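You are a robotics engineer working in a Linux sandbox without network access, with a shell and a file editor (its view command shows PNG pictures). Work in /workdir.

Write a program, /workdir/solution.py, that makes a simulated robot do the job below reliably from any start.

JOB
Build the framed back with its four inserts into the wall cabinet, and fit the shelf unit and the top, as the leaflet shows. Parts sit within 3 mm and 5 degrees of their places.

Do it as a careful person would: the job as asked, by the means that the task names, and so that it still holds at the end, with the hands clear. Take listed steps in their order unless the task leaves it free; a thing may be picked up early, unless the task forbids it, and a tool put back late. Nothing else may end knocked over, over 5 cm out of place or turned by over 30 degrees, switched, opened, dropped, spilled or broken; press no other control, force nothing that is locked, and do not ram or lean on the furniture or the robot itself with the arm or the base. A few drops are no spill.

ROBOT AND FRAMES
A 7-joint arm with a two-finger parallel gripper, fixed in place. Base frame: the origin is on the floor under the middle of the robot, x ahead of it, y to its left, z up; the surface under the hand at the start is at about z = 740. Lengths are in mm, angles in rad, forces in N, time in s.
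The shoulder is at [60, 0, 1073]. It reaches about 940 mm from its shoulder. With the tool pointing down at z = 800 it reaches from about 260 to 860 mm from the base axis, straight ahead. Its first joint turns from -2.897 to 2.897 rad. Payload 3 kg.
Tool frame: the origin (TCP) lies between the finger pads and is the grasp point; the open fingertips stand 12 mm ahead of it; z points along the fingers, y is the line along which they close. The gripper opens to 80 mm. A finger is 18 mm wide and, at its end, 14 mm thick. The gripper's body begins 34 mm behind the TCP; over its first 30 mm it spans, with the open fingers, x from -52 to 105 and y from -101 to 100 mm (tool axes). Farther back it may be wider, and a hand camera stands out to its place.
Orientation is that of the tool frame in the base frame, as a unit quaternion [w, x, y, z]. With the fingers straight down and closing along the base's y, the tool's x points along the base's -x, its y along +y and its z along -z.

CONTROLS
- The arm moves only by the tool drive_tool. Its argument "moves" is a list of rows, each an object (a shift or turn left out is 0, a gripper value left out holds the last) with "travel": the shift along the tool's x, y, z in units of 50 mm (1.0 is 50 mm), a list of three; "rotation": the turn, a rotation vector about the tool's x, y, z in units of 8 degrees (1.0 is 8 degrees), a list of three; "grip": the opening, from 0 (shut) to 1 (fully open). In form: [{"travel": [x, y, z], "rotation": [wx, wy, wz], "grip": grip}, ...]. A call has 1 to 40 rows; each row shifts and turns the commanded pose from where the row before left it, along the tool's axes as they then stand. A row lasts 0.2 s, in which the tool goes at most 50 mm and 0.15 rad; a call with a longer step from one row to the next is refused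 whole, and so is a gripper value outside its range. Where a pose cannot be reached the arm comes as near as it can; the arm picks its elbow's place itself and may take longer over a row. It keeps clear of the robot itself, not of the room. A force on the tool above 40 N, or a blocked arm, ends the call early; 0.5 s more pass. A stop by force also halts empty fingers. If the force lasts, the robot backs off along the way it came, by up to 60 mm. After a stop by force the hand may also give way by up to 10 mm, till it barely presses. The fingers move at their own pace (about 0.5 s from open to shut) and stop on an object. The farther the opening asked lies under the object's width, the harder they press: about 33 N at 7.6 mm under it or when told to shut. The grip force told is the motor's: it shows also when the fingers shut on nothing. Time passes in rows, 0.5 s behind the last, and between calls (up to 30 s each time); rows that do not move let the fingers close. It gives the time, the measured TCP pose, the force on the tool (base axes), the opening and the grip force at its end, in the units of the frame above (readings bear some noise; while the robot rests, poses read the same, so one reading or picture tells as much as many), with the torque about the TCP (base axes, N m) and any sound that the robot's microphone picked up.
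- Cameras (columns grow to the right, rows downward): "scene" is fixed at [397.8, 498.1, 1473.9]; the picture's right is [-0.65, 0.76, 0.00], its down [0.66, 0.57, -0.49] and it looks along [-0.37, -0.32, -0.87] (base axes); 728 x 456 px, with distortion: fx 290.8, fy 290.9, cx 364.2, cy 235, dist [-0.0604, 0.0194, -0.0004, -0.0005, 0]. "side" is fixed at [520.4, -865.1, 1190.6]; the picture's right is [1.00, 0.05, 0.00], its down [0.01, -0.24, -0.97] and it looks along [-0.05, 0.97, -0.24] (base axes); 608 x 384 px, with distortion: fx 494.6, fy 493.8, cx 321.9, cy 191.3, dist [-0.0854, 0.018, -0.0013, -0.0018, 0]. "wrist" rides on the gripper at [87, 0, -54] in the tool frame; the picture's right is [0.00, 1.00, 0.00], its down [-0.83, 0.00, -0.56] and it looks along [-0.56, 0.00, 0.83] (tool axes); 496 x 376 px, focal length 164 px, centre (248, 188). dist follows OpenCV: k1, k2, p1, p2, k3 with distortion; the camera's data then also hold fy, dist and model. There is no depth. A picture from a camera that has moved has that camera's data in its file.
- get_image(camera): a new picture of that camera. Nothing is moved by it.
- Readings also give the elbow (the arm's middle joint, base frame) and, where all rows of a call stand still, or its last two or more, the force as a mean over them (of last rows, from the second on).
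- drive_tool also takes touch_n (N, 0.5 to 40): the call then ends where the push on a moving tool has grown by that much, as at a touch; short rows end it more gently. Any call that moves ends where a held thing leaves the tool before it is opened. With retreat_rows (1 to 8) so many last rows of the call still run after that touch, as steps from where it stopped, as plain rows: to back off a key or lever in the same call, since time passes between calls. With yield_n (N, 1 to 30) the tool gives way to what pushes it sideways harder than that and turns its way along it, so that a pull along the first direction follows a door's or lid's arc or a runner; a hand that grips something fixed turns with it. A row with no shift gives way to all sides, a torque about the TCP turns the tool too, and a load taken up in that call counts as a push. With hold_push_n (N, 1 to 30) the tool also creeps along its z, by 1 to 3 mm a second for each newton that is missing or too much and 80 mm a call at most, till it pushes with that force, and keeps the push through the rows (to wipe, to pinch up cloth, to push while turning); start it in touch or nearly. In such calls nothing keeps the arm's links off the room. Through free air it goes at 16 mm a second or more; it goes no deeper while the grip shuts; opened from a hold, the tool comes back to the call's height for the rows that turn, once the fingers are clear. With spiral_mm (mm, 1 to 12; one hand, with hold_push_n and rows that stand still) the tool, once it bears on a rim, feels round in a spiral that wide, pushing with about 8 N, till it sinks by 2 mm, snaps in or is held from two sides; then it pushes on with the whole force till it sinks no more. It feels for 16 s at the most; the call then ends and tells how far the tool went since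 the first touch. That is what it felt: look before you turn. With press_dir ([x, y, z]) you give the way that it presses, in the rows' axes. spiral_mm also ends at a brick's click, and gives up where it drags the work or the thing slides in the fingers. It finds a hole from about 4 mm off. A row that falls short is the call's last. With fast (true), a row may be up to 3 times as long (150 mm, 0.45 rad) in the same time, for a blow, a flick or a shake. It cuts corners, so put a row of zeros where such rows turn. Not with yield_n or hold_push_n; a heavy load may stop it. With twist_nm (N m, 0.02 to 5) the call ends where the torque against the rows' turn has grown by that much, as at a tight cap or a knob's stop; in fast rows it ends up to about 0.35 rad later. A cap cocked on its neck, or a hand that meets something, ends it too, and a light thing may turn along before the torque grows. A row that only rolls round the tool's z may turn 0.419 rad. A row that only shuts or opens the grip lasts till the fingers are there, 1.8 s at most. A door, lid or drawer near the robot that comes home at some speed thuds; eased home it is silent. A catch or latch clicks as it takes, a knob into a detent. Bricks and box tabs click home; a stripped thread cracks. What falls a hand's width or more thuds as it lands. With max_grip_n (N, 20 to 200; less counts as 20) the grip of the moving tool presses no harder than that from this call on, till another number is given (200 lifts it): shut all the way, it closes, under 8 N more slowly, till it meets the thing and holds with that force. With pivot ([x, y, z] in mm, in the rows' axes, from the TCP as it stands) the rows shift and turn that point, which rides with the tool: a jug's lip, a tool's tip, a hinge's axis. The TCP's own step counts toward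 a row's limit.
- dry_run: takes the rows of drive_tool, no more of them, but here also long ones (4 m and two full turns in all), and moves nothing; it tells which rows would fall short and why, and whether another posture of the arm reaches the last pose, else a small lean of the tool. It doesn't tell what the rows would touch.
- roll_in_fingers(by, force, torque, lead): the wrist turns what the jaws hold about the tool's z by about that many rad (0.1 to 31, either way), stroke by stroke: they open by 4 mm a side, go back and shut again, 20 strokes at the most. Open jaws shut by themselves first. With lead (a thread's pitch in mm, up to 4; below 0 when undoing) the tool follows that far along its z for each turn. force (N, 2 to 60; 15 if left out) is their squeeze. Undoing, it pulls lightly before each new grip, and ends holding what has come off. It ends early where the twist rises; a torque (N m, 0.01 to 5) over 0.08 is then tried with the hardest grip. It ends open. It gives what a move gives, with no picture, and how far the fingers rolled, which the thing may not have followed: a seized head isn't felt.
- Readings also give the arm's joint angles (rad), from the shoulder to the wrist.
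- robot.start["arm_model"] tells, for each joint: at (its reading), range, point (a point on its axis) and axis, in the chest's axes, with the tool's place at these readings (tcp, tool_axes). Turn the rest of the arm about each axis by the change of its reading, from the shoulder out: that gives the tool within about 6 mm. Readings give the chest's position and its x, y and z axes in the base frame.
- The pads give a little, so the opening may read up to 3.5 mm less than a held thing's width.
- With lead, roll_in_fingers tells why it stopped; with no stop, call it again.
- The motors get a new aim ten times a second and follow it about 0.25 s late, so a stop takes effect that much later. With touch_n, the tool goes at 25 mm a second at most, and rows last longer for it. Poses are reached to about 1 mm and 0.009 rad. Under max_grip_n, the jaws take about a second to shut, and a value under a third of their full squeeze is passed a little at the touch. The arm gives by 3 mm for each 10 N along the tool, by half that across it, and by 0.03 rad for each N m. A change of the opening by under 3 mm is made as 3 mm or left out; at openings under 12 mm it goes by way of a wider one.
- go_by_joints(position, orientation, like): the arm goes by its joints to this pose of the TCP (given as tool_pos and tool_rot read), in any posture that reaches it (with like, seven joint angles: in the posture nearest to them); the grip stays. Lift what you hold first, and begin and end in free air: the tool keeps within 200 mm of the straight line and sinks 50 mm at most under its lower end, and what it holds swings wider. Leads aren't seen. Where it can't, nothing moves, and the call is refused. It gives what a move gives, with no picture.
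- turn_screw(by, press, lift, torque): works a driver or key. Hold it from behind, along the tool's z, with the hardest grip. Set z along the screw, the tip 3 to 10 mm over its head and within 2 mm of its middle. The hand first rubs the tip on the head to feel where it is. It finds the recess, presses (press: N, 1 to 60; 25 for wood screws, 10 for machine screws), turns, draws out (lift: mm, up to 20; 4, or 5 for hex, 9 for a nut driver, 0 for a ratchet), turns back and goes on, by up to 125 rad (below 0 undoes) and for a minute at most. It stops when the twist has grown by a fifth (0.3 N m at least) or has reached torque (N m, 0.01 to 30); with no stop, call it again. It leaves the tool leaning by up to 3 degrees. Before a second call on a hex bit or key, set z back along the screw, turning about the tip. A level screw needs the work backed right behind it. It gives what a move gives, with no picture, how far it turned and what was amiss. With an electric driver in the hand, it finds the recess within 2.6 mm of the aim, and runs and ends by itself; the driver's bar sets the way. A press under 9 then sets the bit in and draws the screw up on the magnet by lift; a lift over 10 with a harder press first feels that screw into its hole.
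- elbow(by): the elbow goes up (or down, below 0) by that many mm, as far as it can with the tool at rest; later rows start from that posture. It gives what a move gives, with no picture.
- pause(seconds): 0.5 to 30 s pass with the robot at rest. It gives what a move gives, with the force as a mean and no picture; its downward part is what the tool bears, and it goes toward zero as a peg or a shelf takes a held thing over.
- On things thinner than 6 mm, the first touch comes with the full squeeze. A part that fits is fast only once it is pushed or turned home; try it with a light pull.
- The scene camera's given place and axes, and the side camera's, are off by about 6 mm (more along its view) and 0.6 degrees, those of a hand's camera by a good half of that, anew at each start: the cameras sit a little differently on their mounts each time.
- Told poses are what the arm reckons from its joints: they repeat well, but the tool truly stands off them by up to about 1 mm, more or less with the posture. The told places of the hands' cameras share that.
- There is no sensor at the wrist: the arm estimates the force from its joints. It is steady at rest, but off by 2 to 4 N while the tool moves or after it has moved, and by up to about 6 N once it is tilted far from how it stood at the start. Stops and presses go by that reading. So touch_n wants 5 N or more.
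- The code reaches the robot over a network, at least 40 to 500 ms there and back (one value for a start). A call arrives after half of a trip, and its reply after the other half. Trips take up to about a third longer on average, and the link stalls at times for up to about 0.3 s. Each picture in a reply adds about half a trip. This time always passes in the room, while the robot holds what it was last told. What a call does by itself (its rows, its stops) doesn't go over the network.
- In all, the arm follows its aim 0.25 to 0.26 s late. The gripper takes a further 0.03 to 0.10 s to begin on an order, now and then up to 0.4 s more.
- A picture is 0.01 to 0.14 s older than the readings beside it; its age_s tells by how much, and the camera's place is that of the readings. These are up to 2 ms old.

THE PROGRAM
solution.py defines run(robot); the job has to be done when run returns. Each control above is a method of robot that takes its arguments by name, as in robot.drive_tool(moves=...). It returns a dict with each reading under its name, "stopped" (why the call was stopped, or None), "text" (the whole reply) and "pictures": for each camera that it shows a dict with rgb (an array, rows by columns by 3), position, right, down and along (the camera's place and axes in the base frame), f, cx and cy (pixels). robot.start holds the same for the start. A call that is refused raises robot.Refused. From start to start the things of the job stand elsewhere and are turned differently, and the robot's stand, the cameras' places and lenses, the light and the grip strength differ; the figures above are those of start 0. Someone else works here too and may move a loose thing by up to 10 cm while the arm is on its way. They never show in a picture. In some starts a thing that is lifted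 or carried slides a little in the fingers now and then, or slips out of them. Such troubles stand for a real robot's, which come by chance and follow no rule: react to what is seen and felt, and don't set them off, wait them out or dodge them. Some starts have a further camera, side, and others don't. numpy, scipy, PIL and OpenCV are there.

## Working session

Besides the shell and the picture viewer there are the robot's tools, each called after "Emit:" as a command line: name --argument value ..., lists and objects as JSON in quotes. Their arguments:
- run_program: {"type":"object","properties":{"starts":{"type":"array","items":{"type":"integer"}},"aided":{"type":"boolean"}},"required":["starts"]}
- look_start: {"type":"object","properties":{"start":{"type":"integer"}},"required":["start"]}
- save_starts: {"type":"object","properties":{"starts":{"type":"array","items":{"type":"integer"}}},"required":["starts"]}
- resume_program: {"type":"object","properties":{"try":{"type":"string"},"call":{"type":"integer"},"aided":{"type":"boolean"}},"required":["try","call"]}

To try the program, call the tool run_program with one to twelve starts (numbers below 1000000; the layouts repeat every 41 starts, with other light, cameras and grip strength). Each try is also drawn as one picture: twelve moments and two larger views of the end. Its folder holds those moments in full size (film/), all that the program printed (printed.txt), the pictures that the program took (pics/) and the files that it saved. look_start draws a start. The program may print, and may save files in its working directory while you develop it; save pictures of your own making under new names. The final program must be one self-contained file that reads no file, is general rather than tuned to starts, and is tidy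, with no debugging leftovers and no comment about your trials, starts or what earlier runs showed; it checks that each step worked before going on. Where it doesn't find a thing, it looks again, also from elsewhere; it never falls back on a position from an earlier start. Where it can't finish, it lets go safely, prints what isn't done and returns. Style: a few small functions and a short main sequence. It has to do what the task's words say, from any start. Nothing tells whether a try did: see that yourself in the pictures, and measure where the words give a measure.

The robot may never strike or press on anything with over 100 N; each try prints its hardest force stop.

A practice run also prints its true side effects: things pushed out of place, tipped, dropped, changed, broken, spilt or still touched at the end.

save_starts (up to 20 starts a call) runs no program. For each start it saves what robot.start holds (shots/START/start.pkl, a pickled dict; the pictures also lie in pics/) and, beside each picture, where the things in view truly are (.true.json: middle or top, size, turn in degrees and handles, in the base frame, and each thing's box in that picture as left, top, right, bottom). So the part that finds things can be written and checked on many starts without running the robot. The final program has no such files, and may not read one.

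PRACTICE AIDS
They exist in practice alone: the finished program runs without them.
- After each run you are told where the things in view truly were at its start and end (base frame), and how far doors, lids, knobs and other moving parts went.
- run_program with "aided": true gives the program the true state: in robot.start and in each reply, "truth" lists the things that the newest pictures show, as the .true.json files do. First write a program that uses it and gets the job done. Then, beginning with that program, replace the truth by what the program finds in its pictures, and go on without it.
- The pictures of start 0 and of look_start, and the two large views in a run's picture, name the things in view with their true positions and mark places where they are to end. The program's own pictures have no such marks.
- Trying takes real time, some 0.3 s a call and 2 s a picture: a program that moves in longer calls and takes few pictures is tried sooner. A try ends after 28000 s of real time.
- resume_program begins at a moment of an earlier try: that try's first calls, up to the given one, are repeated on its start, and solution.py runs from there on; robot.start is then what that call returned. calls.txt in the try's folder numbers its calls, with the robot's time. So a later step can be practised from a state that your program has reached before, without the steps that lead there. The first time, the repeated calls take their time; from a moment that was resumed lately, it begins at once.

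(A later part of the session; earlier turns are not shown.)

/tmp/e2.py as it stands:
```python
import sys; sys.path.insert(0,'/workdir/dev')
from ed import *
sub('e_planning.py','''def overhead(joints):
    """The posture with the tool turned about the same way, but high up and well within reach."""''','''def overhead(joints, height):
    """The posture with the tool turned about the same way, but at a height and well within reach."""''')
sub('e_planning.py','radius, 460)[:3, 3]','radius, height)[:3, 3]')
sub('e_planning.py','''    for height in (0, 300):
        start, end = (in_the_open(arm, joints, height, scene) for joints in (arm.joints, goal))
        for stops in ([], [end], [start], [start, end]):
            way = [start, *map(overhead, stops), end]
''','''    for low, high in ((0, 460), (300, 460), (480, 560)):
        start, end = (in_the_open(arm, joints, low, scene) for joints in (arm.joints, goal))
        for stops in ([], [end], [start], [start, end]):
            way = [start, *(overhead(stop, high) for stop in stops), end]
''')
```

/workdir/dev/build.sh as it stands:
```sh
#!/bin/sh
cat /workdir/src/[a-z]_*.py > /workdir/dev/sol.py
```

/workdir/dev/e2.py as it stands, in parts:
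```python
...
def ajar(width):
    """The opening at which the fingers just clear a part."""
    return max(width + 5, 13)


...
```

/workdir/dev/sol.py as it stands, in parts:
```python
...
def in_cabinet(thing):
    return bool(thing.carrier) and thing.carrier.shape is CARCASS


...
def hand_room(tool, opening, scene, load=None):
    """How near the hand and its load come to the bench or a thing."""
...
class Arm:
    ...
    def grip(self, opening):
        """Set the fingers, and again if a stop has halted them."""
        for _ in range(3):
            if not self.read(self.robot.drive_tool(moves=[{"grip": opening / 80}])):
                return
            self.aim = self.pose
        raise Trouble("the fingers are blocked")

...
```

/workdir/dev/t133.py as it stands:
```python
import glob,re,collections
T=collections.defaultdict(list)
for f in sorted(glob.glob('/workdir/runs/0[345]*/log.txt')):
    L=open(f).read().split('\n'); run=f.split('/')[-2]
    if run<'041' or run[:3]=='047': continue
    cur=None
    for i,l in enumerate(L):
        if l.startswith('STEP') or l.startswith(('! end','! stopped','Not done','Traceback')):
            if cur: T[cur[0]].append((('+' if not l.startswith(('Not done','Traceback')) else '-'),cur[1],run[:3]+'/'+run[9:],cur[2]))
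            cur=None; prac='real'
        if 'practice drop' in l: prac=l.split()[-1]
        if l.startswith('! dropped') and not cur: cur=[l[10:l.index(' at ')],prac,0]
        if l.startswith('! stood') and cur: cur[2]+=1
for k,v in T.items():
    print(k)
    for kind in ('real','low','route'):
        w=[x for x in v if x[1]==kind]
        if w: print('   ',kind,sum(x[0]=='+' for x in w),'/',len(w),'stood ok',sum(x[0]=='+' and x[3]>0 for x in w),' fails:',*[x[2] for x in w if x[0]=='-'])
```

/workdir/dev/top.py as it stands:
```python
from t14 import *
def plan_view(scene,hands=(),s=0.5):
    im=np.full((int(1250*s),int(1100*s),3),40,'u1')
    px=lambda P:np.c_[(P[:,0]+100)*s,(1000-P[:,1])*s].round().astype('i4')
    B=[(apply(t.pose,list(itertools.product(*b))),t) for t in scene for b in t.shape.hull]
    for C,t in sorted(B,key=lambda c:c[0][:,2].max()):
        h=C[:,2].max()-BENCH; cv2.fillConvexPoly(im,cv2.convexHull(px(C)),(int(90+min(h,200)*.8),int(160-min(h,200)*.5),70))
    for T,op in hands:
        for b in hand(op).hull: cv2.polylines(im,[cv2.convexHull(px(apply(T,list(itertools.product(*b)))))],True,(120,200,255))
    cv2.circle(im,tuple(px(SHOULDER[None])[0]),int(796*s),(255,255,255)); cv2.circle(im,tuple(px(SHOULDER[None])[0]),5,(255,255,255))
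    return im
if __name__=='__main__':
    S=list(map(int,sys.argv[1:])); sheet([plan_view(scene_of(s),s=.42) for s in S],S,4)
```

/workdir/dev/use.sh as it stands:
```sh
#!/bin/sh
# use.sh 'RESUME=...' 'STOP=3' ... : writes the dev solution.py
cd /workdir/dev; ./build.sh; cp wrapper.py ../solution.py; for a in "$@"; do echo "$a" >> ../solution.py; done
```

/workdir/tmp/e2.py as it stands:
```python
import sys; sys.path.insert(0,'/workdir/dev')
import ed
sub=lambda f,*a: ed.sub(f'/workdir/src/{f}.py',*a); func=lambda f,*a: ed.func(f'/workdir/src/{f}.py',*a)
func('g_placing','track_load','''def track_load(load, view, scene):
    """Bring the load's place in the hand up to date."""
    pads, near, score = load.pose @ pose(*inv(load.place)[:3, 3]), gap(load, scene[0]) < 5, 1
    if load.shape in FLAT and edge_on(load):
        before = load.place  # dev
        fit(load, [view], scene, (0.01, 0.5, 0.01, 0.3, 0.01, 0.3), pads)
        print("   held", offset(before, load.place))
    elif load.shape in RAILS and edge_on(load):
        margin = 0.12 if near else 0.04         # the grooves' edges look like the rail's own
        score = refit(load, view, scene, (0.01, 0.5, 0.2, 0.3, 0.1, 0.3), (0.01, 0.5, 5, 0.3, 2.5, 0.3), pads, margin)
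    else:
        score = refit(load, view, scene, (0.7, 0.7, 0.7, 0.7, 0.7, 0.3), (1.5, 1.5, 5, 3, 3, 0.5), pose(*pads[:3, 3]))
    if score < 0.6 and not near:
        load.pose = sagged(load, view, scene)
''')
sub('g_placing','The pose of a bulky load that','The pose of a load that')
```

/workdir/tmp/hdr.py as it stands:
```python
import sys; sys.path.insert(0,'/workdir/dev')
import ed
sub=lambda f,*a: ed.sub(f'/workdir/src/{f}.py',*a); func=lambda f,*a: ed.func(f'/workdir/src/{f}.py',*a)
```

```bash
cd /workdir && sed -n 400,430p runs/051_start497/log.txt | sed -E 's/  +/ /g' | cut -c1-190; for r in 047_start474 036_start319; do echo "== $r"; grep -n -B4 -E "^! stood up (bottom|top) rail [23]" runs/$r/log.txt | grep -vE "picture|pause" | sed -E 's/  +/ /g' | cut -c1-190; done
```

```text
 #248 drive t=507.1 p=[760.4, 438.0, 968.1] F=[-2.3, -0.2, 4.4] T=[0.23, 0.04, -0.14] w=29.6 
 at [ 0. 0. -3. 0. 0. 0.] [ 0.34 -0.16 1.69 -0.02 -0.15 -0.2 ] 
 #250 picture
 fit top rail 0.72 [ 0.01 -0.09 0. -0.11 0.13 -0. ] 0.73 [ 0.03 -0.06 0. -0.15 0.16 -0. ]
 end [ 0.2 -0.41 1.63 -0.07 0.03 -0.19] left 1.6
 #251 drive t=510.6 p=[760.5, 437.9, 968.1] F=[-2.1, -0.3, -1.8] T=[0.19, 0.04, -0.22] w=34.4 
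 #252 drive t=512.3 p=[743.5, 409.4, 998.5] F=[-1.2, -0.2, -1.2] T=[0.15, 0.2, -0.36] w=34.4 
 #253 drive t=513.5 p=[743.2, 409.5, 1058.6] F=[-0.8, -0.6, -3.3] T=[0.4, 0.04, -0.13] w=34.4 
! stood up top rail 3
 hold top rail 0.6 [-128. 0. -22. 0. 42. 0.] [0. 0. 0. 0. 0. 0.]
 #254 drive t=515.0 p=[743.5, 409.3, 1058.5] F=[-0.7, -0.3, -2.8] T=[0.3, 0.02, -0.27] w=17.4 
 travel 40 2 [120, 20]
 #255 drive t=517.2 p=[743.5, 409.5, 1179.2] F=[-1.0, -1.0, -1.8] T=[0.29, -0.03, -0.36] w=17.4 
 #256 go_by t=519.1 p=[776.7, 412.0, 1120.9] F=[-1.0, 0.7, -1.3] T=[-0.01, 0.11, -0.23] w=17.4 
 #257 go_by t=521.1 p=[787.7, 418.0, 1090.1] F=[-0.5, -0.4, -1.1] T=[-0.04, -0.11, -0.23] w=17.4 
 #258 go_by t=523.0 p=[762.4, 454.8, 1124.2] F=[0.0, 0.7, -1.6] T=[-0.1, 0.07, -0.51] w=17.4 
 #259 drive t=524.6 p=[761.9, 454.6, 1104.8] F=[-0.7, 0.9, 0.3] T=[-0.12, 0.24, -0.58] w=17.4 
 #261 picture
 slid -81 9.8 5.3
 watch []
 far fit 0.09 [ 0.4 5.3 -2.13 -1.16 0.02 0.03]
 #262 drive t=527.1 p=[762.0, 454.5, 1104.2] F=[-0.7, 0.6, 0.3] T=[-0.06, 0.2, -0.49] w=17.4 
 travel 40 2 [0, 0]
 #263 go_by t=528.8 p=[726.4, 374.3, 1066.8] F=[-0.5, 1.3, -0.8] T=[-0.13, 0.11, -0.15] w=17.4 
 #264 go_by t=530.5 p=[616.0, 355.3, 1060.6] F=[0.5, 1.1, -1.0] T=[-0.15, -0.02, -0.1] w=17.4 
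 #266 picture
 travel 40 2 [0, 0]
 #267 go_by t=533.8 p=[616.1, 354.6, 1060.4] F=[0.2, 0.5, -1.0] T=[0.06, -0.09, -0.03] w=17.4 
 #268 go_by t=535.6 p=[617.0, 354.6, 1060.4] F=[-1.8, 0.7, -1.2] T=[-0.08, -0.09, -0.07] w=17.4 
 #270 picture
 travel 40 2 [0, 0]
== 047_start474
540- end [ 0.32 -0.33 -0.12 0.02 -0.02 0.03] left -0.1
541- #349 drive t=623.7 p=[699.4, 558.2, 964.1] F=[-0.3, 2.0, 3.5] T=[-0.42, -0.12, 0.08] w=34.6 
542- #350 drive t=625.3 p=[694.0, 525.8, 993.9] F=[0.4, 2.8, -0.2] T=[-0.34, 0.0, 0.02] w=34.6 
543- #351 drive t=626.4 p=[694.3, 525.3, 1053.7] F=[1.2, 1.2, 1.1] T=[-0.41, 0.0, -0.02] w=34.6 
544:! stood up bottom rail 2
--
729- end [ 0.26 0.13 -2.86 -0.26 -0.1 -0.02] left -2.7
730- #480 drive t=810.0 p=[653.4, 549.5, 1013.1] F=[0.3, -0.1, 1.4] T=[-0.33, -0.25, 0.12] w=17.0 
731- #481 drive t=811.7 p=[666.5, 514.1, 1038.3] F=[0.6, 1.4, 0.3] T=[-0.25, -0.03, -0.07] w=17.0 
732- #482 drive t=812.8 p=[666.7, 514.2, 1088.1] F=[0.6, 0.2, 0.2] T=[-0.24, -0.02, 0.13] w=17.0 
733:! stood up bottom rail 2
== 036_start319
144- end [ 0.39 -0.13 -0.38 -0.01 -0.05 0.16] left -0.4
145- #107 drive t=202.2 p=[164.4, 313.3, 889.9] F=[2.5, 2.2, -0.9] T=[-0.27, 0.25, 0.45] w=34.3 
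146- #108 drive t=203.6 p=[164.2, 313.3, 919.9] F=[0.2, 3.4, -0.7] T=[-0.25, 0.02, 0.3] w=34.3 
147- #109 drive t=205.0 p=[164.2, 313.0, 1056.6] F=[2.0, 0.1, -1.8] T=[-0.26, 0.11, 0.21] w=34.3 
148:! stood up bottom rail 2
--
250- end [-0.22 1.43 1.28 0.01 0.24 -0.25] left 1.3
251- #164 drive t=295.9 p=[50.8, 441.5, 968.4] F=[2.7, 0.0, -1.7] T=[-0.19, -0.04, 0.01] w=34.6 
252- #165 drive t=297.2 p=[51.3, 442.4, 998.5] F=[4.2, 0.9, -2.4] T=[-0.15, 0.24, -0.15] w=34.6 
253- #166 drive t=298.2 p=[51.2, 441.3, 1057.3] F=[2.3, -0.1, -0.3] T=[0.08, -0.06, 0.08] w=34.6 
254:! stood up bottom rail 3
```

```bash
cd /workdir && (cat tmp/hdr.py; cat <<'E'
sub('f_handling','''    part, arm.load = arm.load, None
    arm.grip(ajar(arm.opening))
''','''    part, arm.load, wide = arm.load, None, min(80, arm.opening + 24)
    arm.grip(wide if not in_cabinet(seat) and hand_room(arm.pose, wide, scene) > 4 else ajar(arm.opening))
''')
sub('g_placing','''    for _ in range(7):
        try:''','''    for _ in range(10):
        try:''')
E
) > tmp/e2.py; python3 tmp/e2.py; dev/build.sh 2>&1 | tail -2; cd dev && python3 t133.py 2>&1 | tail -70 | cut -c1-200
```

```text
middle rail
    real 6 / 6 stood ok 1  fails:
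    low 2 / 3 stood ok 0  fails: 043/430
    route 9 / 9 stood ok 0  fails:
top
    real 3 / 3 stood ok 0  fails:
    route 2 / 3 stood ok 0  fails: 042/421
insert
    real 7 / 12 stood ok 1  fails: 042/410 042/420 043/428 045/452 045/560
    low 18 / 21 stood ok 1  fails: 046/455 046/465 046/470
    route 12 / 20 stood ok 4  fails: 043/431 046/454 046/458 046/460 046/463 046/464 046/468 046/469
stile
    real 2 / 3 stood ok 1  fails: 041/406
    low 7 / 8 stood ok 4  fails: 043/434
    route 5 / 5 stood ok 3  fails:
muntin
    real 1 / 1 stood ok 0  fails:
    low 2 / 2 stood ok 2  fails:
    route 6 / 9 stood ok 1  fails: 042/424 043/425 043/429
top rail
    real 1 / 2 stood ok 0  fails: 048/484
    low 2 / 2 stood ok 0  fails:
    route 9 / 10 stood ok 6  fails: 043/432
bottom rail
    real 5 / 6 stood ok 2  fails: 046/462
    low 2 / 3 stood ok 0  fails: 042/422
    route 10 / 11 stood ok 7  fails: 042/417
shelf unit
    real 1 / 1 stood ok 0  fails:
    low 6 / 6 stood ok 0  fails:
    route 2 / 2 stood ok 0  fails:
```

```bash
cd /workdir && dev/use.sh 'DROPS=lambda s:[{4:"route",8:"route"},{5:"route",11:"route"},{3:"route",9:"route"},{0:"route",10:"route"}][s%4]' && tail -3 solution.py && cp -r src bak/src_run052
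```

```text
    finally: sol.install,sol.survey,sol.fetch,sol.choose_part,sol.build=install,survey,fetch,choose,build
def run(robot): rec.wrap(main,robot)
DROPS=lambda s:[{4:"route",8:"route"},{5:"route",11:"route"},{3:"route",9:"route"},{0:"route",10:"route"}][s%4]
```

Emit:
run_program --starts '[509,510,511,512,513,514,515,516,517,518,520,521]'

```text
start 509: the program ran to its end; ended at 3578 s after 1923 calls; force stops 0; side effects: none; picture: runs/052_start509/film.png
truly, at the start (base frame, mm): 
truly, at the end (base frame, mm): wall cabinet carcass middle [462.0, 306.0, 847.0], turned -27.0 degrees; long rail middle [439.0, 263.0, 763.0], turned 153.0 degrees; long rail middle [424.0, 392.0, 793.0], turned -144.0 degrees; tenoned rail middle [425.0, 234.0, 844.0], turned 153.0 degrees; long stile middle [543.0, 174.0, 845.0], turned -27.0 degrees; short muntin middle [417.0, 218.0, 884.0], turned -27.0 degrees; long stile middle [305.0, 294.0, 845.0], turned 153.0 degrees; short muntin middle [432.0, 248.0, 805.0], turned -27.0 degrees; cherry insert middle [374.0, 278.0, 804.0], turned -27.0 degrees; cherry insert middle [359.0, 248.0, 883.0], turned -27.0 degrees; cherry insert middle [491.0, 219.0, 804.0], turned 153.0 degrees; cherry insert middle [476.0, 190.0, 883.0], turned -26.0 degrees; shelf unit middle [524.0, 282.0, 798.0], turned -27.0 degrees; cabinet top board middle [695.0, 517.0, 759.0], turned 19.0 degrees
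1.95 153.47  93.03] [ 0.    0.89 -0.46]
! measured top rail [ -6.23 -29.63 103.1    1.9  148.25  99.54] [-0.01  0.93 -0.38]
! found again top rail [  25.89  -13.41   38.     12.46 -156.55  -54.96] [-0.26  0.48  0.84]
! measured top rail [ -3.98  -1.25  39.75 174.51   0.51   0.02] [-0.   -0.96  0.29]
! found again top rail [  33.37   46.98    8.05   -0.64 -172.44   51.51] [-0.   -0.96  0.28]
! measured top rail [ 32.33  34.93 -18.89  -0.27  40.37 174.74] [-0.01  0.99 -0.16]
Not done, as the top rail cannot be picked up. Still to fit: top rail, top.
! end
real 4368 s, waiting 3257 s, 1923 calls

start 510: the program ran to its end; ended at 2076 s after 1329 calls; force stops 0; side effects: none; picture: runs/052_start510/film.png
truly, at the start (base frame, mm): 
truly, at the end (base frame, mm): wall cabinet carcass middle [394.0, 358.0, 847.0], turned 142.0 degrees; long rail middle [423.0, 394.0, 762.0], turned -38.0 degrees; long rail middle [423.0, 394.0, 936.0], turned 142.0 degrees; tenoned rail middle [423.0, 394.0, 849.0], turned -38.0 degrees; long stile middle [319.0, 476.0, 849.0], turned 140.0 degrees; short muntin middle [423.0, 394.0, 806.0], turned 142.0 degrees; long stile middle [526.0, 312.0, 849.0], turned -38.0 degrees; short muntin middle [423.0, 394.0, 892.0], turned -38.0 degrees; cherry insert middle [474.0, 354.0, 805.0], turned 142.0 degrees; cherry insert middle [371.0, 435.0, 805.0], turned -38.0 degrees; cherry insert middle [372.0, 435.0, 891.0], turned -38.0 degrees; cherry insert middle [474.0, 354.0, 891.0], turned 142.0 degrees; shelf unit middle [338.0, 395.0, 798.0], turned 142.0 degrees; cabinet top board middle [394.0, 358.0, 964.0], turned 142.0 degrees
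 120.58 120.8 ] [0. 1. 0.]
! measured insert [-23.59 -66.96  14.05  13.58 120.5  120.65] [-0.  1.  0.]
! stood up insert 3
! found again insert [   0.97    2.18   -0.71    0.99    0.42 -179.19] [-1.    0.01 -0.01]
! measured insert [   0.02    2.04   -0.52    0.1     0.3  -179.05] [-1.    0.01 -0.  ]
! stood up insert 0
! dropped insert at [552.38 168.19 922.78] home [552.97 168.4  776.78]
! found again insert [ -2.68   1.    -0.35   3.29   9.58 179.49] [0.04 0.11 0.99]
! measured insert [ -0.52  -1.23  -0.21   0.32  12.48 179.42] [0.   0.14 0.99]
! end
real 2931 s, waiting 2306 s, 1329 calls

start 511: the program ran to its end; ended at 706 s after 489 calls; force stops 0; side effects: none; picture: runs/052_start511/film.png
truly, at the start (base frame, mm): wall cabinet carcass middle [462.0, 295.0, 847.0], turned -45.0 degrees; long rail middle [417.0, 516.0, 755.0], turned 45.0 degrees; long rail middle [308.0, 576.0, 755.0], turned 41.0 degrees; tenoned rail middle [327.0, 506.0, 754.0], turned 48.0 degrees; long stile middle [225.0, 581.0, 828.0], turned 135.0 degrees; short muntin middle [148.0, 505.0, 785.0], turned -45.0 degrees; long stile middle [263.0, 619.0, 828.0], turned -45.0 degrees; short muntin middle [187.0, 543.0, 785.0], turned -45.0 degrees; cherry insert middle [694.0, 168.0, 777.0], turned -45.0 degrees; cherry insert middle [659.0, 133.0, 777.0], turned -45.0 degrees; cherry insert middle [624.0, 98.0, 777.0], turned -45.0 degrees; cherry insert middle [588.0, 62.0, 777.0], turned -45.0 degrees; shelf unit middle [809.0, 223.0, 788.0], turned -43.0 degrees; cabinet top board middle [629.0, 463.0, 759.0], turned -2.0 degrees
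truly, at the end (base frame, mm): wall cabinet carcass middle [462.0, 295.0, 847.0], turned -45.0 degrees; long rail middle [77.0, 551.0, 755.0], turned 116.0 degrees; long rail middle [308.0, 576.0, 755.0], turned 41.0 degrees; tenoned rail middle [327.0, 506.0, 754.0], turned 48.0 degrees; long stile middle [225.0, 581.0, 828.0], turned 135.0 degrees; short muntin middle [148.0, 505.0, 785.0], turned -45.0 degrees; long stile middle [263.0, 619.0, 828.0], turned -45.0 degrees; short muntin middle [187.0, 543.0, 785.0], turned -45.0 degrees; cherry insert middle [694.0, 168.0, 777.0], turned -45.0 degrees; cherry insert middle [659.0, 133.0, 777.0], turned -45.0 degrees; cherry insert middle [624.0, 98.0, 777.0], turned -45.0 degrees; cherry insert middle [588.0, 62.0, 777.0], turned -45.0 degrees; shelf unit middle [809.0, 223.0, 788.0], turned -43.0 degrees; cabinet top board middle [629.0, 463.0, 759.0], turned -2.0 degrees
! practice drop route
! dropped bottom rail at [ 433.82  328.8  1022.39] home [417.56 516.24 754.56]
! found again bottom rail [ 56.96 -11.04  36.6  -74.28 -62.38  60.95] [-0. -1.  0.]
! measured bottom rail [27.15 -6.22 35.16 73.44 60.78 62.31] [-0.  1.  0.]
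! stood up bottom rail 3
! stood up bottom rail 0
Not done, as the bottom rail cannot be picked up. Still to fit: bottom rail, stile, stile, muntin, insert, insert, middle rail, shelf unit, muntin, insert, insert, top rail, top.
! end
real 787 s, waiting 500 s, 489 calls

start 512: the program ran to its end; ended at 1580 s after 1073 calls; force stops 0; side effects: none; picture: runs/052_start512/film.png
truly, at the start (base frame, mm): 
truly, at the end (base frame, mm): 
opped muntin at [329.13 458.3  956.83] home [218.68 504.81 785.63]
! found again muntin [ 0.8  -3.32 46.88 89.7   0.79 -0.54] [0. 1. 0.]
! measured muntin [  0.55 -83.12  47.21 -90.11   1.3    1.25] [-0.01 -1.    0.  ]
! stood up muntin 0
! found again insert [  0.32  -1.44   1.05   0.24  13.03 179.49] [0.   0.14 0.99]
! measured insert [  0.    -0.8   -0.35   0.22  11.82 179.59] [0.   0.13 0.99]
! stood up insert 3
! stood up insert 0
! withdraw
! put back
Not done, as there is no place to put the insert down. Still to fit: insert, top rail, top.
! end
real 2608 s, waiting 2103 s, 1073 calls

start 513: the program ran to its end; ended at 1094 s after 703 calls; force stops 0; side effects: none; picture: runs/052_start513/film.png
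truly, at the start (base frame, mm): 
truly, at the end (base frame, mm): wall cabinet carcass middle [504.0, 424.0, 847.0], turned -56.0 degrees; long rail middle [466.0, 398.0, 762.0], turned 124.0 degrees; long rail middle [372.0, 581.0, 755.0], turned 16.0 degrees; tenoned rail middle [466.0, 398.0, 849.0], turned -56.0 degrees; long stile middle [392.0, 508.0, 849.0], turned 126.0 degrees; short muntin middle [466.0, 398.0, 892.0], turned -56.0 degrees; long stile middle [539.0, 288.0, 849.0], turned -57.0 degrees; short muntin middle [466.0, 398.0, 806.0], turned -57.0 degrees; cherry insert middle [429.0, 453.0, 805.0], turned 124.0 degrees; cherry insert middle [502.0, 344.0, 805.0], turned 124.0 degrees; cherry insert middle [429.0, 454.0, 891.0], turned -56.0 degrees; cherry insert middle [502.0, 344.0, 891.0], turned 124.0 degrees; shelf unit middle [546.0, 370.0, 798.0], turned -56.0 degrees; cabinet top board middle [664.0, 544.0, 759.0], turned -48.0 degrees
! practice drop route
! dropped insert at [ 680.56  256.39 1027.41] home [693.9  238.42 778.76]
! found again insert [ 23.09  -3.48   9.13  -0.68   1.25 165.74] [-0.01  0.02  1.  ]
! measured insert [ 23.24  -2.72  10.98  -0.36   0.69 165.88] [-0.    0.01  1.  ]
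! dropped shelf unit at [879.45 261.27 828.67] home [879.73 261.13 789.51]
! found again shelf unit [11.02  0.19 -0.4  -0.02 -0.16  0.1 ] [0. 0. 1.]
! dropped top rail at [ 359.69  589.36 1000.75] home [312.79 645.9  756.51]
! practice drop route
Not done, as . Still to fit: top rail, top.
! end
real 1822 s, waiting 1344 s, 703 calls

start 514: the program ran to its end; ended at 457 s after 259 calls; force stops 0; side effects: none; picture: runs/052_start514/film.png
truly, at the start (base frame, mm): 
truly, at the end (base frame, mm): 
! practice drop route
! dropped muntin at [ 462.56    5.47 1039.31] home [465.87 353.25 784.41]
Not done, as the muntin is not found. Still to fit: muntin, insert, insert, middle rail, shelf unit, muntin, insert, insert, top rail, top.
! end
real 760 s, waiting 422 s, 259 calls

start 515: the program ran to its end; ended at 221 s after 112 calls; force stops 0; side effects: none; picture: runs/052_start515/film.png
truly, at the start (base frame, mm): 
truly, at the end (base frame, mm): 
! practice drop route
! dropped bottom rail at [568.21 462.05 954.61] home [630.05 527.84 755.41]
Not done, as the bottom rail is not found. Still to fit: bottom rail, stile, stile, muntin, insert, insert, middle rail, shelf unit, muntin, insert, insert, top rail, top.
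! end
real 421 s, waiting 160 s, 112 calls

start 516: the program ran to its end; ended at 1591 s after 1061 calls; force stops 0; side effects: none; picture: runs/052_start516/film.png
truly, at the start (base frame, mm): 
truly, at the end (base frame, mm): wall cabinet carcass middle [309.0, 423.0, 847.0], turned 129.0 degrees; long rail middle [345.0, 452.0, 762.0], turned -51.0 degrees; long rail middle [345.0, 452.0, 936.0], turned -51.0 degrees; tenoned rail middle [345.0, 452.0, 849.0], turned -51.0 degrees; long stile middle [429.0, 350.0, 849.0], turned -51.0 degrees; short muntin middle [345.0, 452.0, 892.0], turned -51.0 degrees; long stile middle [261.0, 554.0, 849.0], turned 129.0 degrees; short muntin middle [345.0, 452.0, 806.0], turned 130.0 degrees; cherry insert middle [387.0, 401.0, 891.0], turned 129.0 degrees; cherry insert middle [386.0, 402.0, 805.0], turned 130.0 degrees; cherry insert middle [303.0, 503.0, 805.0], turned -50.0 degrees; cherry insert middle [304.0, 502.0, 891.0], turned -51.0 degrees; shelf unit middle [262.0, 470.0, 798.0], turned 129.0 degrees; cabinet top board middle [309.0, 423.0, 964.0], turned 130.0 degrees
t [517.59 382.61 907.37] home [553.14 310.33 777.6 ]
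! found again insert [-16.8   49.75  56.75 102.64 -18.2   -0.79] [ 0.09  0.98 -0.19]
! measured insert [-16.81  50.09  55.5  101.63 -18.43  -0.63] [ 0.1   0.98 -0.17]
! practice drop route
! dropped muntin at [ 205.75  571.86 1042.86] home [  6.44 646.58 785.07]
! found again muntin [-18.94 -11.74  51.09  79.59 -64.19 -79.02] [-0.23  0.97 -0.03]
! measured muntin [-99.15 -10.92  47.24 -64.28  71.9  -65.81] [-0.1  -0.99  0.02]
! stood up muntin 0
! stood up insert 2
! stood up insert 0
! withdraw
! end
real 2529 s, waiting 2003 s, 1061 calls

start 517: the program ran to its end; ended at 1654 s after 844 calls; force stops 0; side effects: none; picture: runs/052_start517/film.png
truly, at the start (base frame, mm): wall cabinet carcass middle [425.0, 257.0, 847.0], turned -55.0 degrees; long rail middle [324.0, 477.0, 755.0], turned 57.0 degrees; long rail middle [243.0, 501.0, 755.0], turned 41.0 degrees; tenoned rail middle [165.0, 651.0, 754.0], turned -141.0 degrees; long stile middle [190.0, 546.0, 828.0], turned 135.0 degrees; short muntin middle [113.0, 470.0, 785.0], turned -45.0 degrees; long stile middle [228.0, 584.0, 828.0], turned -45.0 degrees; short muntin middle [151.0, 508.0, 785.0], turned -45.0 degrees; cherry insert middle [659.0, 133.0, 777.0], turned -45.0 degrees; cherry insert middle [624.0, 98.0, 777.0], turned -45.0 degrees; cherry insert middle [588.0, 62.0, 777.0], turned -45.0 degrees; cherry insert middle [553.0, 27.0, 777.0], turned -45.0 degrees; shelf unit middle [774.0, 293.0, 788.0], turned 48.0 degrees; cabinet top board middle [591.0, 427.0, 759.0], turned -49.0 degrees
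truly, at the end (base frame, mm): wall cabinet carcass middle [423.0, 258.0, 847.0], turned -56.0 degrees; long rail middle [385.0, 233.0, 762.0], turned -56.0 degrees; long rail middle [243.0, 501.0, 755.0], turned 41.0 degrees; tenoned rail middle [385.0, 232.0, 849.0], turned 124.0 degrees; long stile middle [459.0, 123.0, 849.0], turned -58.0 degrees; short muntin middle [385.0, 232.0, 892.0], turned -56.0 degrees; long stile middle [310.0, 342.0, 849.0], turned 124.0 degrees; short muntin middle [385.0, 233.0, 806.0], turned -56.0 degrees; cherry insert middle [348.0, 287.0, 805.0], turned -56.0 degrees; cherry insert middle [607.0, 121.0, 785.0], turned -46.0 degrees; cherry insert middle [422.0, 179.0, 805.0], turned 124.0 degrees; cherry insert middle [553.0, 27.0, 777.0], turned -45.0 degrees; shelf unit middle [465.0, 206.0, 798.0], turned -56.0 degrees; cabinet top board middle [591.0, 427.0, 759.0], turned -49.0 degrees
! practice drop route
! dropped insert at [ 584.6   155.3  1009.43] home [623.21  98.21 777.38]
! found again insert [  -0.87   -4.6    51.36    7.64 -114.57 -119.  ] [ 0.  1. -0.]
! measured insert [  -0.76   -4.72   51.89    7.3  -114.72 -119.13] [ 0.  1. -0.]
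! stood up insert 2
! stood up insert 0
! withdraw
! put back
! stood up insert 0
Not done, as the insert is not found. Still to fit: insert, insert, top rail, top.
! end
real 2361 s, waiting 1896 s, 844 calls

start 518: the program ran to its end; ended at 468 s after 266 calls; force stops 0; side effects: none; picture: runs/052_start518/film.png
truly, at the start (base frame, mm): 
truly, at the end (base frame, mm): 
! practice drop route
! dropped muntin at [ 397.14  292.51 1041.67] home [186.19 542.92 785.37]
Not done, as the muntin is not found. Still to fit: muntin, insert, insert, middle rail, shelf unit, muntin, insert, insert, top rail, top.
! end
real 764 s, waiting 423 s, 266 calls

start 520: the program ran to its end; ended at 656 s after 365 calls; force stops 0; side effects: none; picture: runs/052_start520/film.png
truly, at the start (base frame, mm): wall cabinet carcass middle [408.0, 393.0, 847.0], turned -47.0 degrees; long rail middle [288.0, 583.0, 755.0], turned 42.0 degrees; long rail middle [211.0, 635.0, 755.0], turned 49.0 degrees; tenoned rail middle [248.0, 603.0, 754.0], turned 44.0 degrees; long stile middle [154.0, 652.0, 828.0], turned 135.0 degrees; short muntin middle [78.0, 576.0, 785.0], turned -45.0 degrees; long stile middle [192.0, 690.0, 828.0], turned -45.0 degrees; short muntin middle [116.0, 614.0, 785.0], turned -45.0 degrees; cherry insert middle [624.0, 239.0, 777.0], turned -45.0 degrees; cherry insert middle [588.0, 204.0, 777.0], turned -45.0 degrees; cherry insert middle [553.0, 168.0, 777.0], turned -45.0 degrees; cherry insert middle [518.0, 133.0, 777.0], turned -45.0 degrees; shelf unit middle [700.0, 292.0, 788.0], turned -47.0 degrees; cabinet top board middle [630.0, 538.0, 759.0], turned -143.0 degrees;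 scrap tray middle [670.0, 83.0, 751.0], turned -45.0 degrees
truly, at the end (base frame, mm): wall cabinet carcass middle [408.0, 393.0, 847.0], turned -47.0 degrees; long rail middle [375.0, 362.0, 762.0], turned -46.0 degrees; long rail middle [211.0, 635.0, 755.0], turned 49.0 degrees; tenoned rail middle [248.0, 603.0, 754.0], turned 44.0 degrees; long stile middle [466.0, 267.0, 849.0], turned -48.0 degrees; short muntin middle [78.0, 576.0, 785.0], turned -45.0 degrees; long stile middle [284.0, 458.0, 849.0], turned 133.0 degrees; short muntin middle [375.0, 362.0, 806.0], turned -47.0 degrees; cherry insert middle [431.0, 365.0, 756.0], turned 133.0 degrees; cherry insert middle [588.0, 204.0, 777.0], turned -45.0 degrees; cherry insert middle [553.0, 168.0, 777.0], turned -45.0 degrees; cherry insert middle [518.0, 133.0, 777.0], turned -45.0 degrees; shelf unit middle [700.0, 292.0, 788.0], turned -47.0 degrees; cabinet top board middle [630.0, 538.0, 759.0], turned -143.0 degrees
! practice drop route
! dropped insert at [ 488.03  353.44 1045.19] home [623.04 239.07 777.59]
! found again insert [ 79.03  -2.91  47.83  -2.1  124.78 123.7 ] [-0.05  1.   -0.01]
! measured insert [ 77.77  -2.59  52.3    1.32 125.81 125.54] [-0.  1. -0.]
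! rake insert [356.57 436.44 773.6 ] [-0.41 -0.38 -0.83] [ 24.61 -26.28   0.  ] False
Not done, as the hand cannot get at the insert. Still to fit: insert, insert, middle rail, shelf unit, muntin, insert, insert, top rail, top.
! end
real 998 s, waiting 623 s, 365 calls

start 521: the program ran to its end; ended at 2927 s after 1816 calls; force stops 0; side effects: none; picture: runs/052_start521/film.png
truly, at the start (base frame, mm): 
truly, at the end (base frame, mm): wall cabinet carcass middle [498.0, 408.0, 847.0], turned -42.0 degrees; long rail middle [468.0, 374.0, 762.0], turned -42.0 degrees; long rail middle [467.0, 373.0, 936.0], turned 138.0 degrees; tenoned rail middle [468.0, 374.0, 849.0], turned 138.0 degrees; long stile middle [566.0, 286.0, 849.0], turned -42.0 degrees; short muntin middle [468.0, 373.0, 892.0], turned -42.0 degrees; long stile middle [369.0, 462.0, 849.0], turned 139.0 degrees; short muntin middle [467.0, 374.0, 806.0], turned -41.0 degrees; cherry insert middle [418.0, 418.0, 805.0], turned -42.0 degrees; cherry insert middle [517.0, 330.0, 805.0], turned 138.0 degrees; cherry insert middle [419.0, 416.0, 891.0], turned -42.0 degrees; cherry insert middle [517.0, 330.0, 891.0], turned 138.0 degrees; shelf unit middle [551.0, 367.0, 800.0], turned -41.0 degrees; cabinet top board middle [498.0, 407.0, 964.0], turned -42.0 degrees
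778.46]
! found again insert [  8.01  26.15  37.35  -9.92   2.87 -34.63] [-0.   -0.18  0.98]
! measured insert [  8.84  26.02  36.28  -9.85   2.55 -34.47] [ 0.   -0.18  0.98]
! practice drop route
! dropped top rail at [ 339.43  496.35 1000.96] home [221.74 577.08 757.06]
! found again top rail [112.27 148.69  52.48 176.71  -9.42   4.25] [ 0.05  0.05 -1.  ]
! measured top rail [112.67 148.48  53.06 176.87  -8.94   3.43] [ 0.04  0.05 -1.  ]
! stood up top rail 2
! withdraw
! put back
! withdraw
! stood up top rail 2
! stood up top rail 0
! withdraw
! end
real 4057 s, waiting 3437 s, 1816 calls
```

```bash
cd /workdir && grep -nE "^!|hold|shift|far fit|near fit|gripped|groove|Not done|stopped" runs/052_start511/log.txt | sed -E 's/  +/ /g' | cut -c1-200 | head -70; cat dev/rp.py | head -60
```

```text
52: hold bottom rail 6.0 [ 25. 0. -25. 18.82 0. -179.01] [0. 0. 0. 0. 0. 0.]
69: far fit 0.91 [-0.23 0.21 -0.29 0. -0.06 0.1 ]
72: near fit 0.88 [-0.48 -0.09 0.12 0.01 -0.1 0.03]
75: gripped 12.0 [ 0.25 -0.11 0.85 -0.13 -0.29 0.16]
82:! practice drop route
85:! dropped bottom rail at [ 433.82 328.8 1022.39] home [417.56 516.24 754.56]
102:! found again bottom rail [ 56.96 -11.04 36.6 -74.28 -62.38 60.95] [-0. -1. 0.]
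133:! measured bottom rail [27.15 -6.22 35.16 73.44 60.78 62.31] [-0. 1. 0.]
134: hold bottom rail -0.6 [-81. 11.34 -15. 85.58 32.85 32.85] [0. 0. 0. 0. 0. 0.]
147: far fit 0.87 [ 0.13 0.3 -0.2 0. -0.02 0.01]
150: near fit 0.90 [-0.03 -0.06 0.06 0. 0.01 0.07]
153: gripped 29.8 [-0.37 -0.49 0.29 0.12 0.03 0.07]
177: #131 drive t=212.4 p=[345.5, 298.3, 966.9] F=[0.5, 0.3, 1.6] T=[-0.05, 0.06, 0.18] w=29.8 stopped in row 4: the force on the tool changed by as much a
185:! stood up bottom rail 3
186: shift bottom rail -1.2 [-128. 0. -15. 69.28 69.28 69.28] [0. 0. 0. 0. 0. 0.] [ 0. -35. 35. -0. 0. -0.] 0.5
207: far fit 0.80 [ 0.3 0.96 -0.31 0.04 -0.06 -0.02]
210: near fit 0.87 [ 0.2 0.28 -0.17 0.03 0.03 0.01]
211: groove 0.0
214: gripped 30.0 [-0.5 -0.52 0.1 -0.09 -0.01 0.17]
220: hold bottom rail 2.0 [-128. 0. -22. 0. 42. 0.] [0. 0. 0. 0. 0. 0.]
241: far fit 0.84 [-0.42 -0.41 -0.14 0.19 -0.01 0.12]
244: near fit 0.72 [-0.22 -0.05 -0.34 -0.14 0.06 0.02]
245: groove 62.9
248: gripped 12.0 [-0.59 0.02 0.02 -0.01 0.19 -0.23]
276: #213 drive t=341.6 p=[132.4, 435.2, 761.3] F=[0.1, -0.6, -0.2] T=[0.01, -0.07, 0.08] w=12.0 stopped in row 4: the force on the tool changed by as much a
284:! stood up bottom rail 0
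285: hold bottom rail 7.1 [ 50. 0. -25. -0. -0. -180.] [0. 0. 0. 0. 0. 0.]
303: far fit 0.85 [90.75 0.52 0.51 0. 0. 0.18]
321: hold bottom rail 7.2 [ 50. 0. -25. -0. -0. -180.] [0. 0. 0. 0. 0. 0.]
339: far fit 0.89 [92.16 0.2 0.83 0. 0.01 -0.09]
357: hold bottom rail 7.3 [ 50. 0. -25. -0. -0. -180.] [0. 0. 0. 0. 0. 0.]
375: far fit 0.89 [92.34 0.23 0.61 0. 0. -0.07]
393: hold bottom rail 7.2 [ 50. 0. -25. -0. -0. -180.] [0. 0. 0. 0. 0. 0.]
411: far fit 0.90 [93.07 0.5 0.57 0. 0. -0.03]
429: hold bottom rail 7.2 [ 50. 0. -25. -0. -0. -180.] [0. 0. 0. 0. 0. 0.]
447: far fit 0.91 [93.42 0.53 0.71 0. 0.01 -0.05]
465: hold bottom rail 7.2 [ 50. 0. -25. -0. -0. -180.] [0. 0. 0. 0. 0. 0.]
483: far fit 0.90 [93.38 0.59 0.59 0. 0.01 0.03]
501: hold bottom rail 7.2 [ 50. 0. -25. -0. -0. -180.] [0. 0. 0. 0. 0. 0.]
519: far fit 0.90 [92.64 0.41 0.76 0. 0.01 -0.09]
537: hold bottom rail 7.2 [ 50. 0. -25. -0. -0. -180.] [0. 0. 0. 0. 0. 0.]
555: far fit 0.91 [92.49 0.4 0.79 0. 0.01 -0.07]
573: hold bottom rail 7.2 [ 50. 0. -25. -0. -0. -180.] [0. 0. 0. 0. 0. 0.]
591: far fit 0.89 [92.24 0.38 0.73 0. 0. -0.1 ]
610:Not done, as the bottom rail cannot be picked up. Still to fit: bottom rail, stile, stile, muntin, insert, insert, middle rail, shelf unit, muntin, insert, insert, top rail, top.
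612:! end
"""Replay a run's recorded replies from a saved state up to a call number; returns arm, scene."""
from top import *
sol.shift=shift
class End(BaseException): pass
class Fake:
    class Refused(Exception): pass
    def __init__(s,run,n0,n1):
        s.L=rec.load('/workdir/runs/'+run); s.n=n0; s.n1=n1
        s.start=next(r for _,_,r in s.L[n0::-1] if not isinstance(r,str) and 'tool_pos' in r)
    def __getattr__(s,name):
        def call(**kw):
            if s.n>=s.n1 or s.n+1>=len(s.L): raise End
            s.n+=1; nm,_,r=s.L[s.n]
            if nm!=name: print('replay diverges at',s.n,nm,name); raise End
            if isinstance(r,str): raise s.Refused(r)
            return r
        return call
def replay(run,n1,drop=None,quiet=True):
    fs=sorted(int(f.split('state')[-1][:-4]) for f in glob.glob(f'/workdir/runs/{run}/state*.pkl'))
    n0=max(n for n in fs[:-1] if n<n1); r=Fake(run,n0,n1); arm=Arm(r); scene=rec.restore(arm,f'/workdir/runs/{run}/state{n0}.pkl')[0]
    fetch0=sol.fetch; todo=[drop] if drop else []
    def clumsy(arm,shape,seats,scene):
        seat=fetch0(arm,shape,seats,scene)
        if todo:
            todo.pop(); load,arm.load=arm.load,None
            for _ in range(3+(drop=='swing')): arm.read(r.drive_tool())
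            arm.aim=arm.pose; arm.load=load; raise Dropped()
        return seat
    sol.fetch=clumsy
    with contextlib.redirect_stdout(io.StringIO() if quiet else sys.stdout):
        try: build(arm,FRAME+FILLING,scene)
        except End: pass
        except Trouble as t: print('trouble',t,file=sys.stderr); arm.tb=t.__traceback__
    sol.fetch=fetch0
    return arm,scene
def frame_of(tb,name):
    while tb:
        if tb.tb_frame.f_code.co_name==name: f=tb.tb_frame.f_locals
        tb=tb.tb_next
    return f
def keep(arm,scene,name,**extra):
    class R: n=0
    cwd=os.getcwd(); os.chdir('/workdir/tmp'); rec.save(R,arm,scene,joints=arm.joints,pose=arm.pose,opening=arm.opening,**extra); os.rename('state0.pkl',name+'.pkl'); os.chdir(cwd)
def back(name):
    a=A_(); sc,ex=rec.restore(a,f'/workdir/tmp/{name}.pkl'); a.__dict__.update(ex); return a,sc
def gym_replay(run,step,n1=10**6,quiet=True):
    """Replay one practice drop of a gym run; returns arm, scene (arm.tb = traceback of a Trouble)."""
    L=open(f'/workdir/runs/{run}/log.txt').read().split('\n'); i=next(i for i,l in enumerate(L) if l.startswith(f'STEP {step} '))
    n0=int(L[i-1].split()[-1]); name=L[i].split(None,2)[2]; kind=next((l.split()[-1] for l in L[i:] if 'practice drop' in l),None)
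    r=Fake(run,n0,n1); arm=Arm(r); scene=rec.restore(arm,f'/workdir/runs/{run}/state{n0}.pkl')[0]; only=[]; f0,c0=sol.fetch,sol.choose_part
    def clumsy(arm,shape,seats,scene):
        seat=f0(arm,shape,seats,scene)
        if not only:
            only.append(arm.load); load,arm.load=arm.load,None
            for _ in range(3+(kind=='swing')): arm.read(r.drive_tool())
            arm.aim=arm.pose; arm.load=load; raise Dropped()
        if in_cabinet(seat): raise End
        return seat
    sol.fetch=clumsy; sol.choose_part=lambda sh,se,sc:(only[0],choose_hold(only[0],se,without(only[0],sc),15)) if only else c0(sh,se,sc)
    shape,places=next(s for s in FRAME+FILLING if NAMES[s[0]].startswith(name))
```

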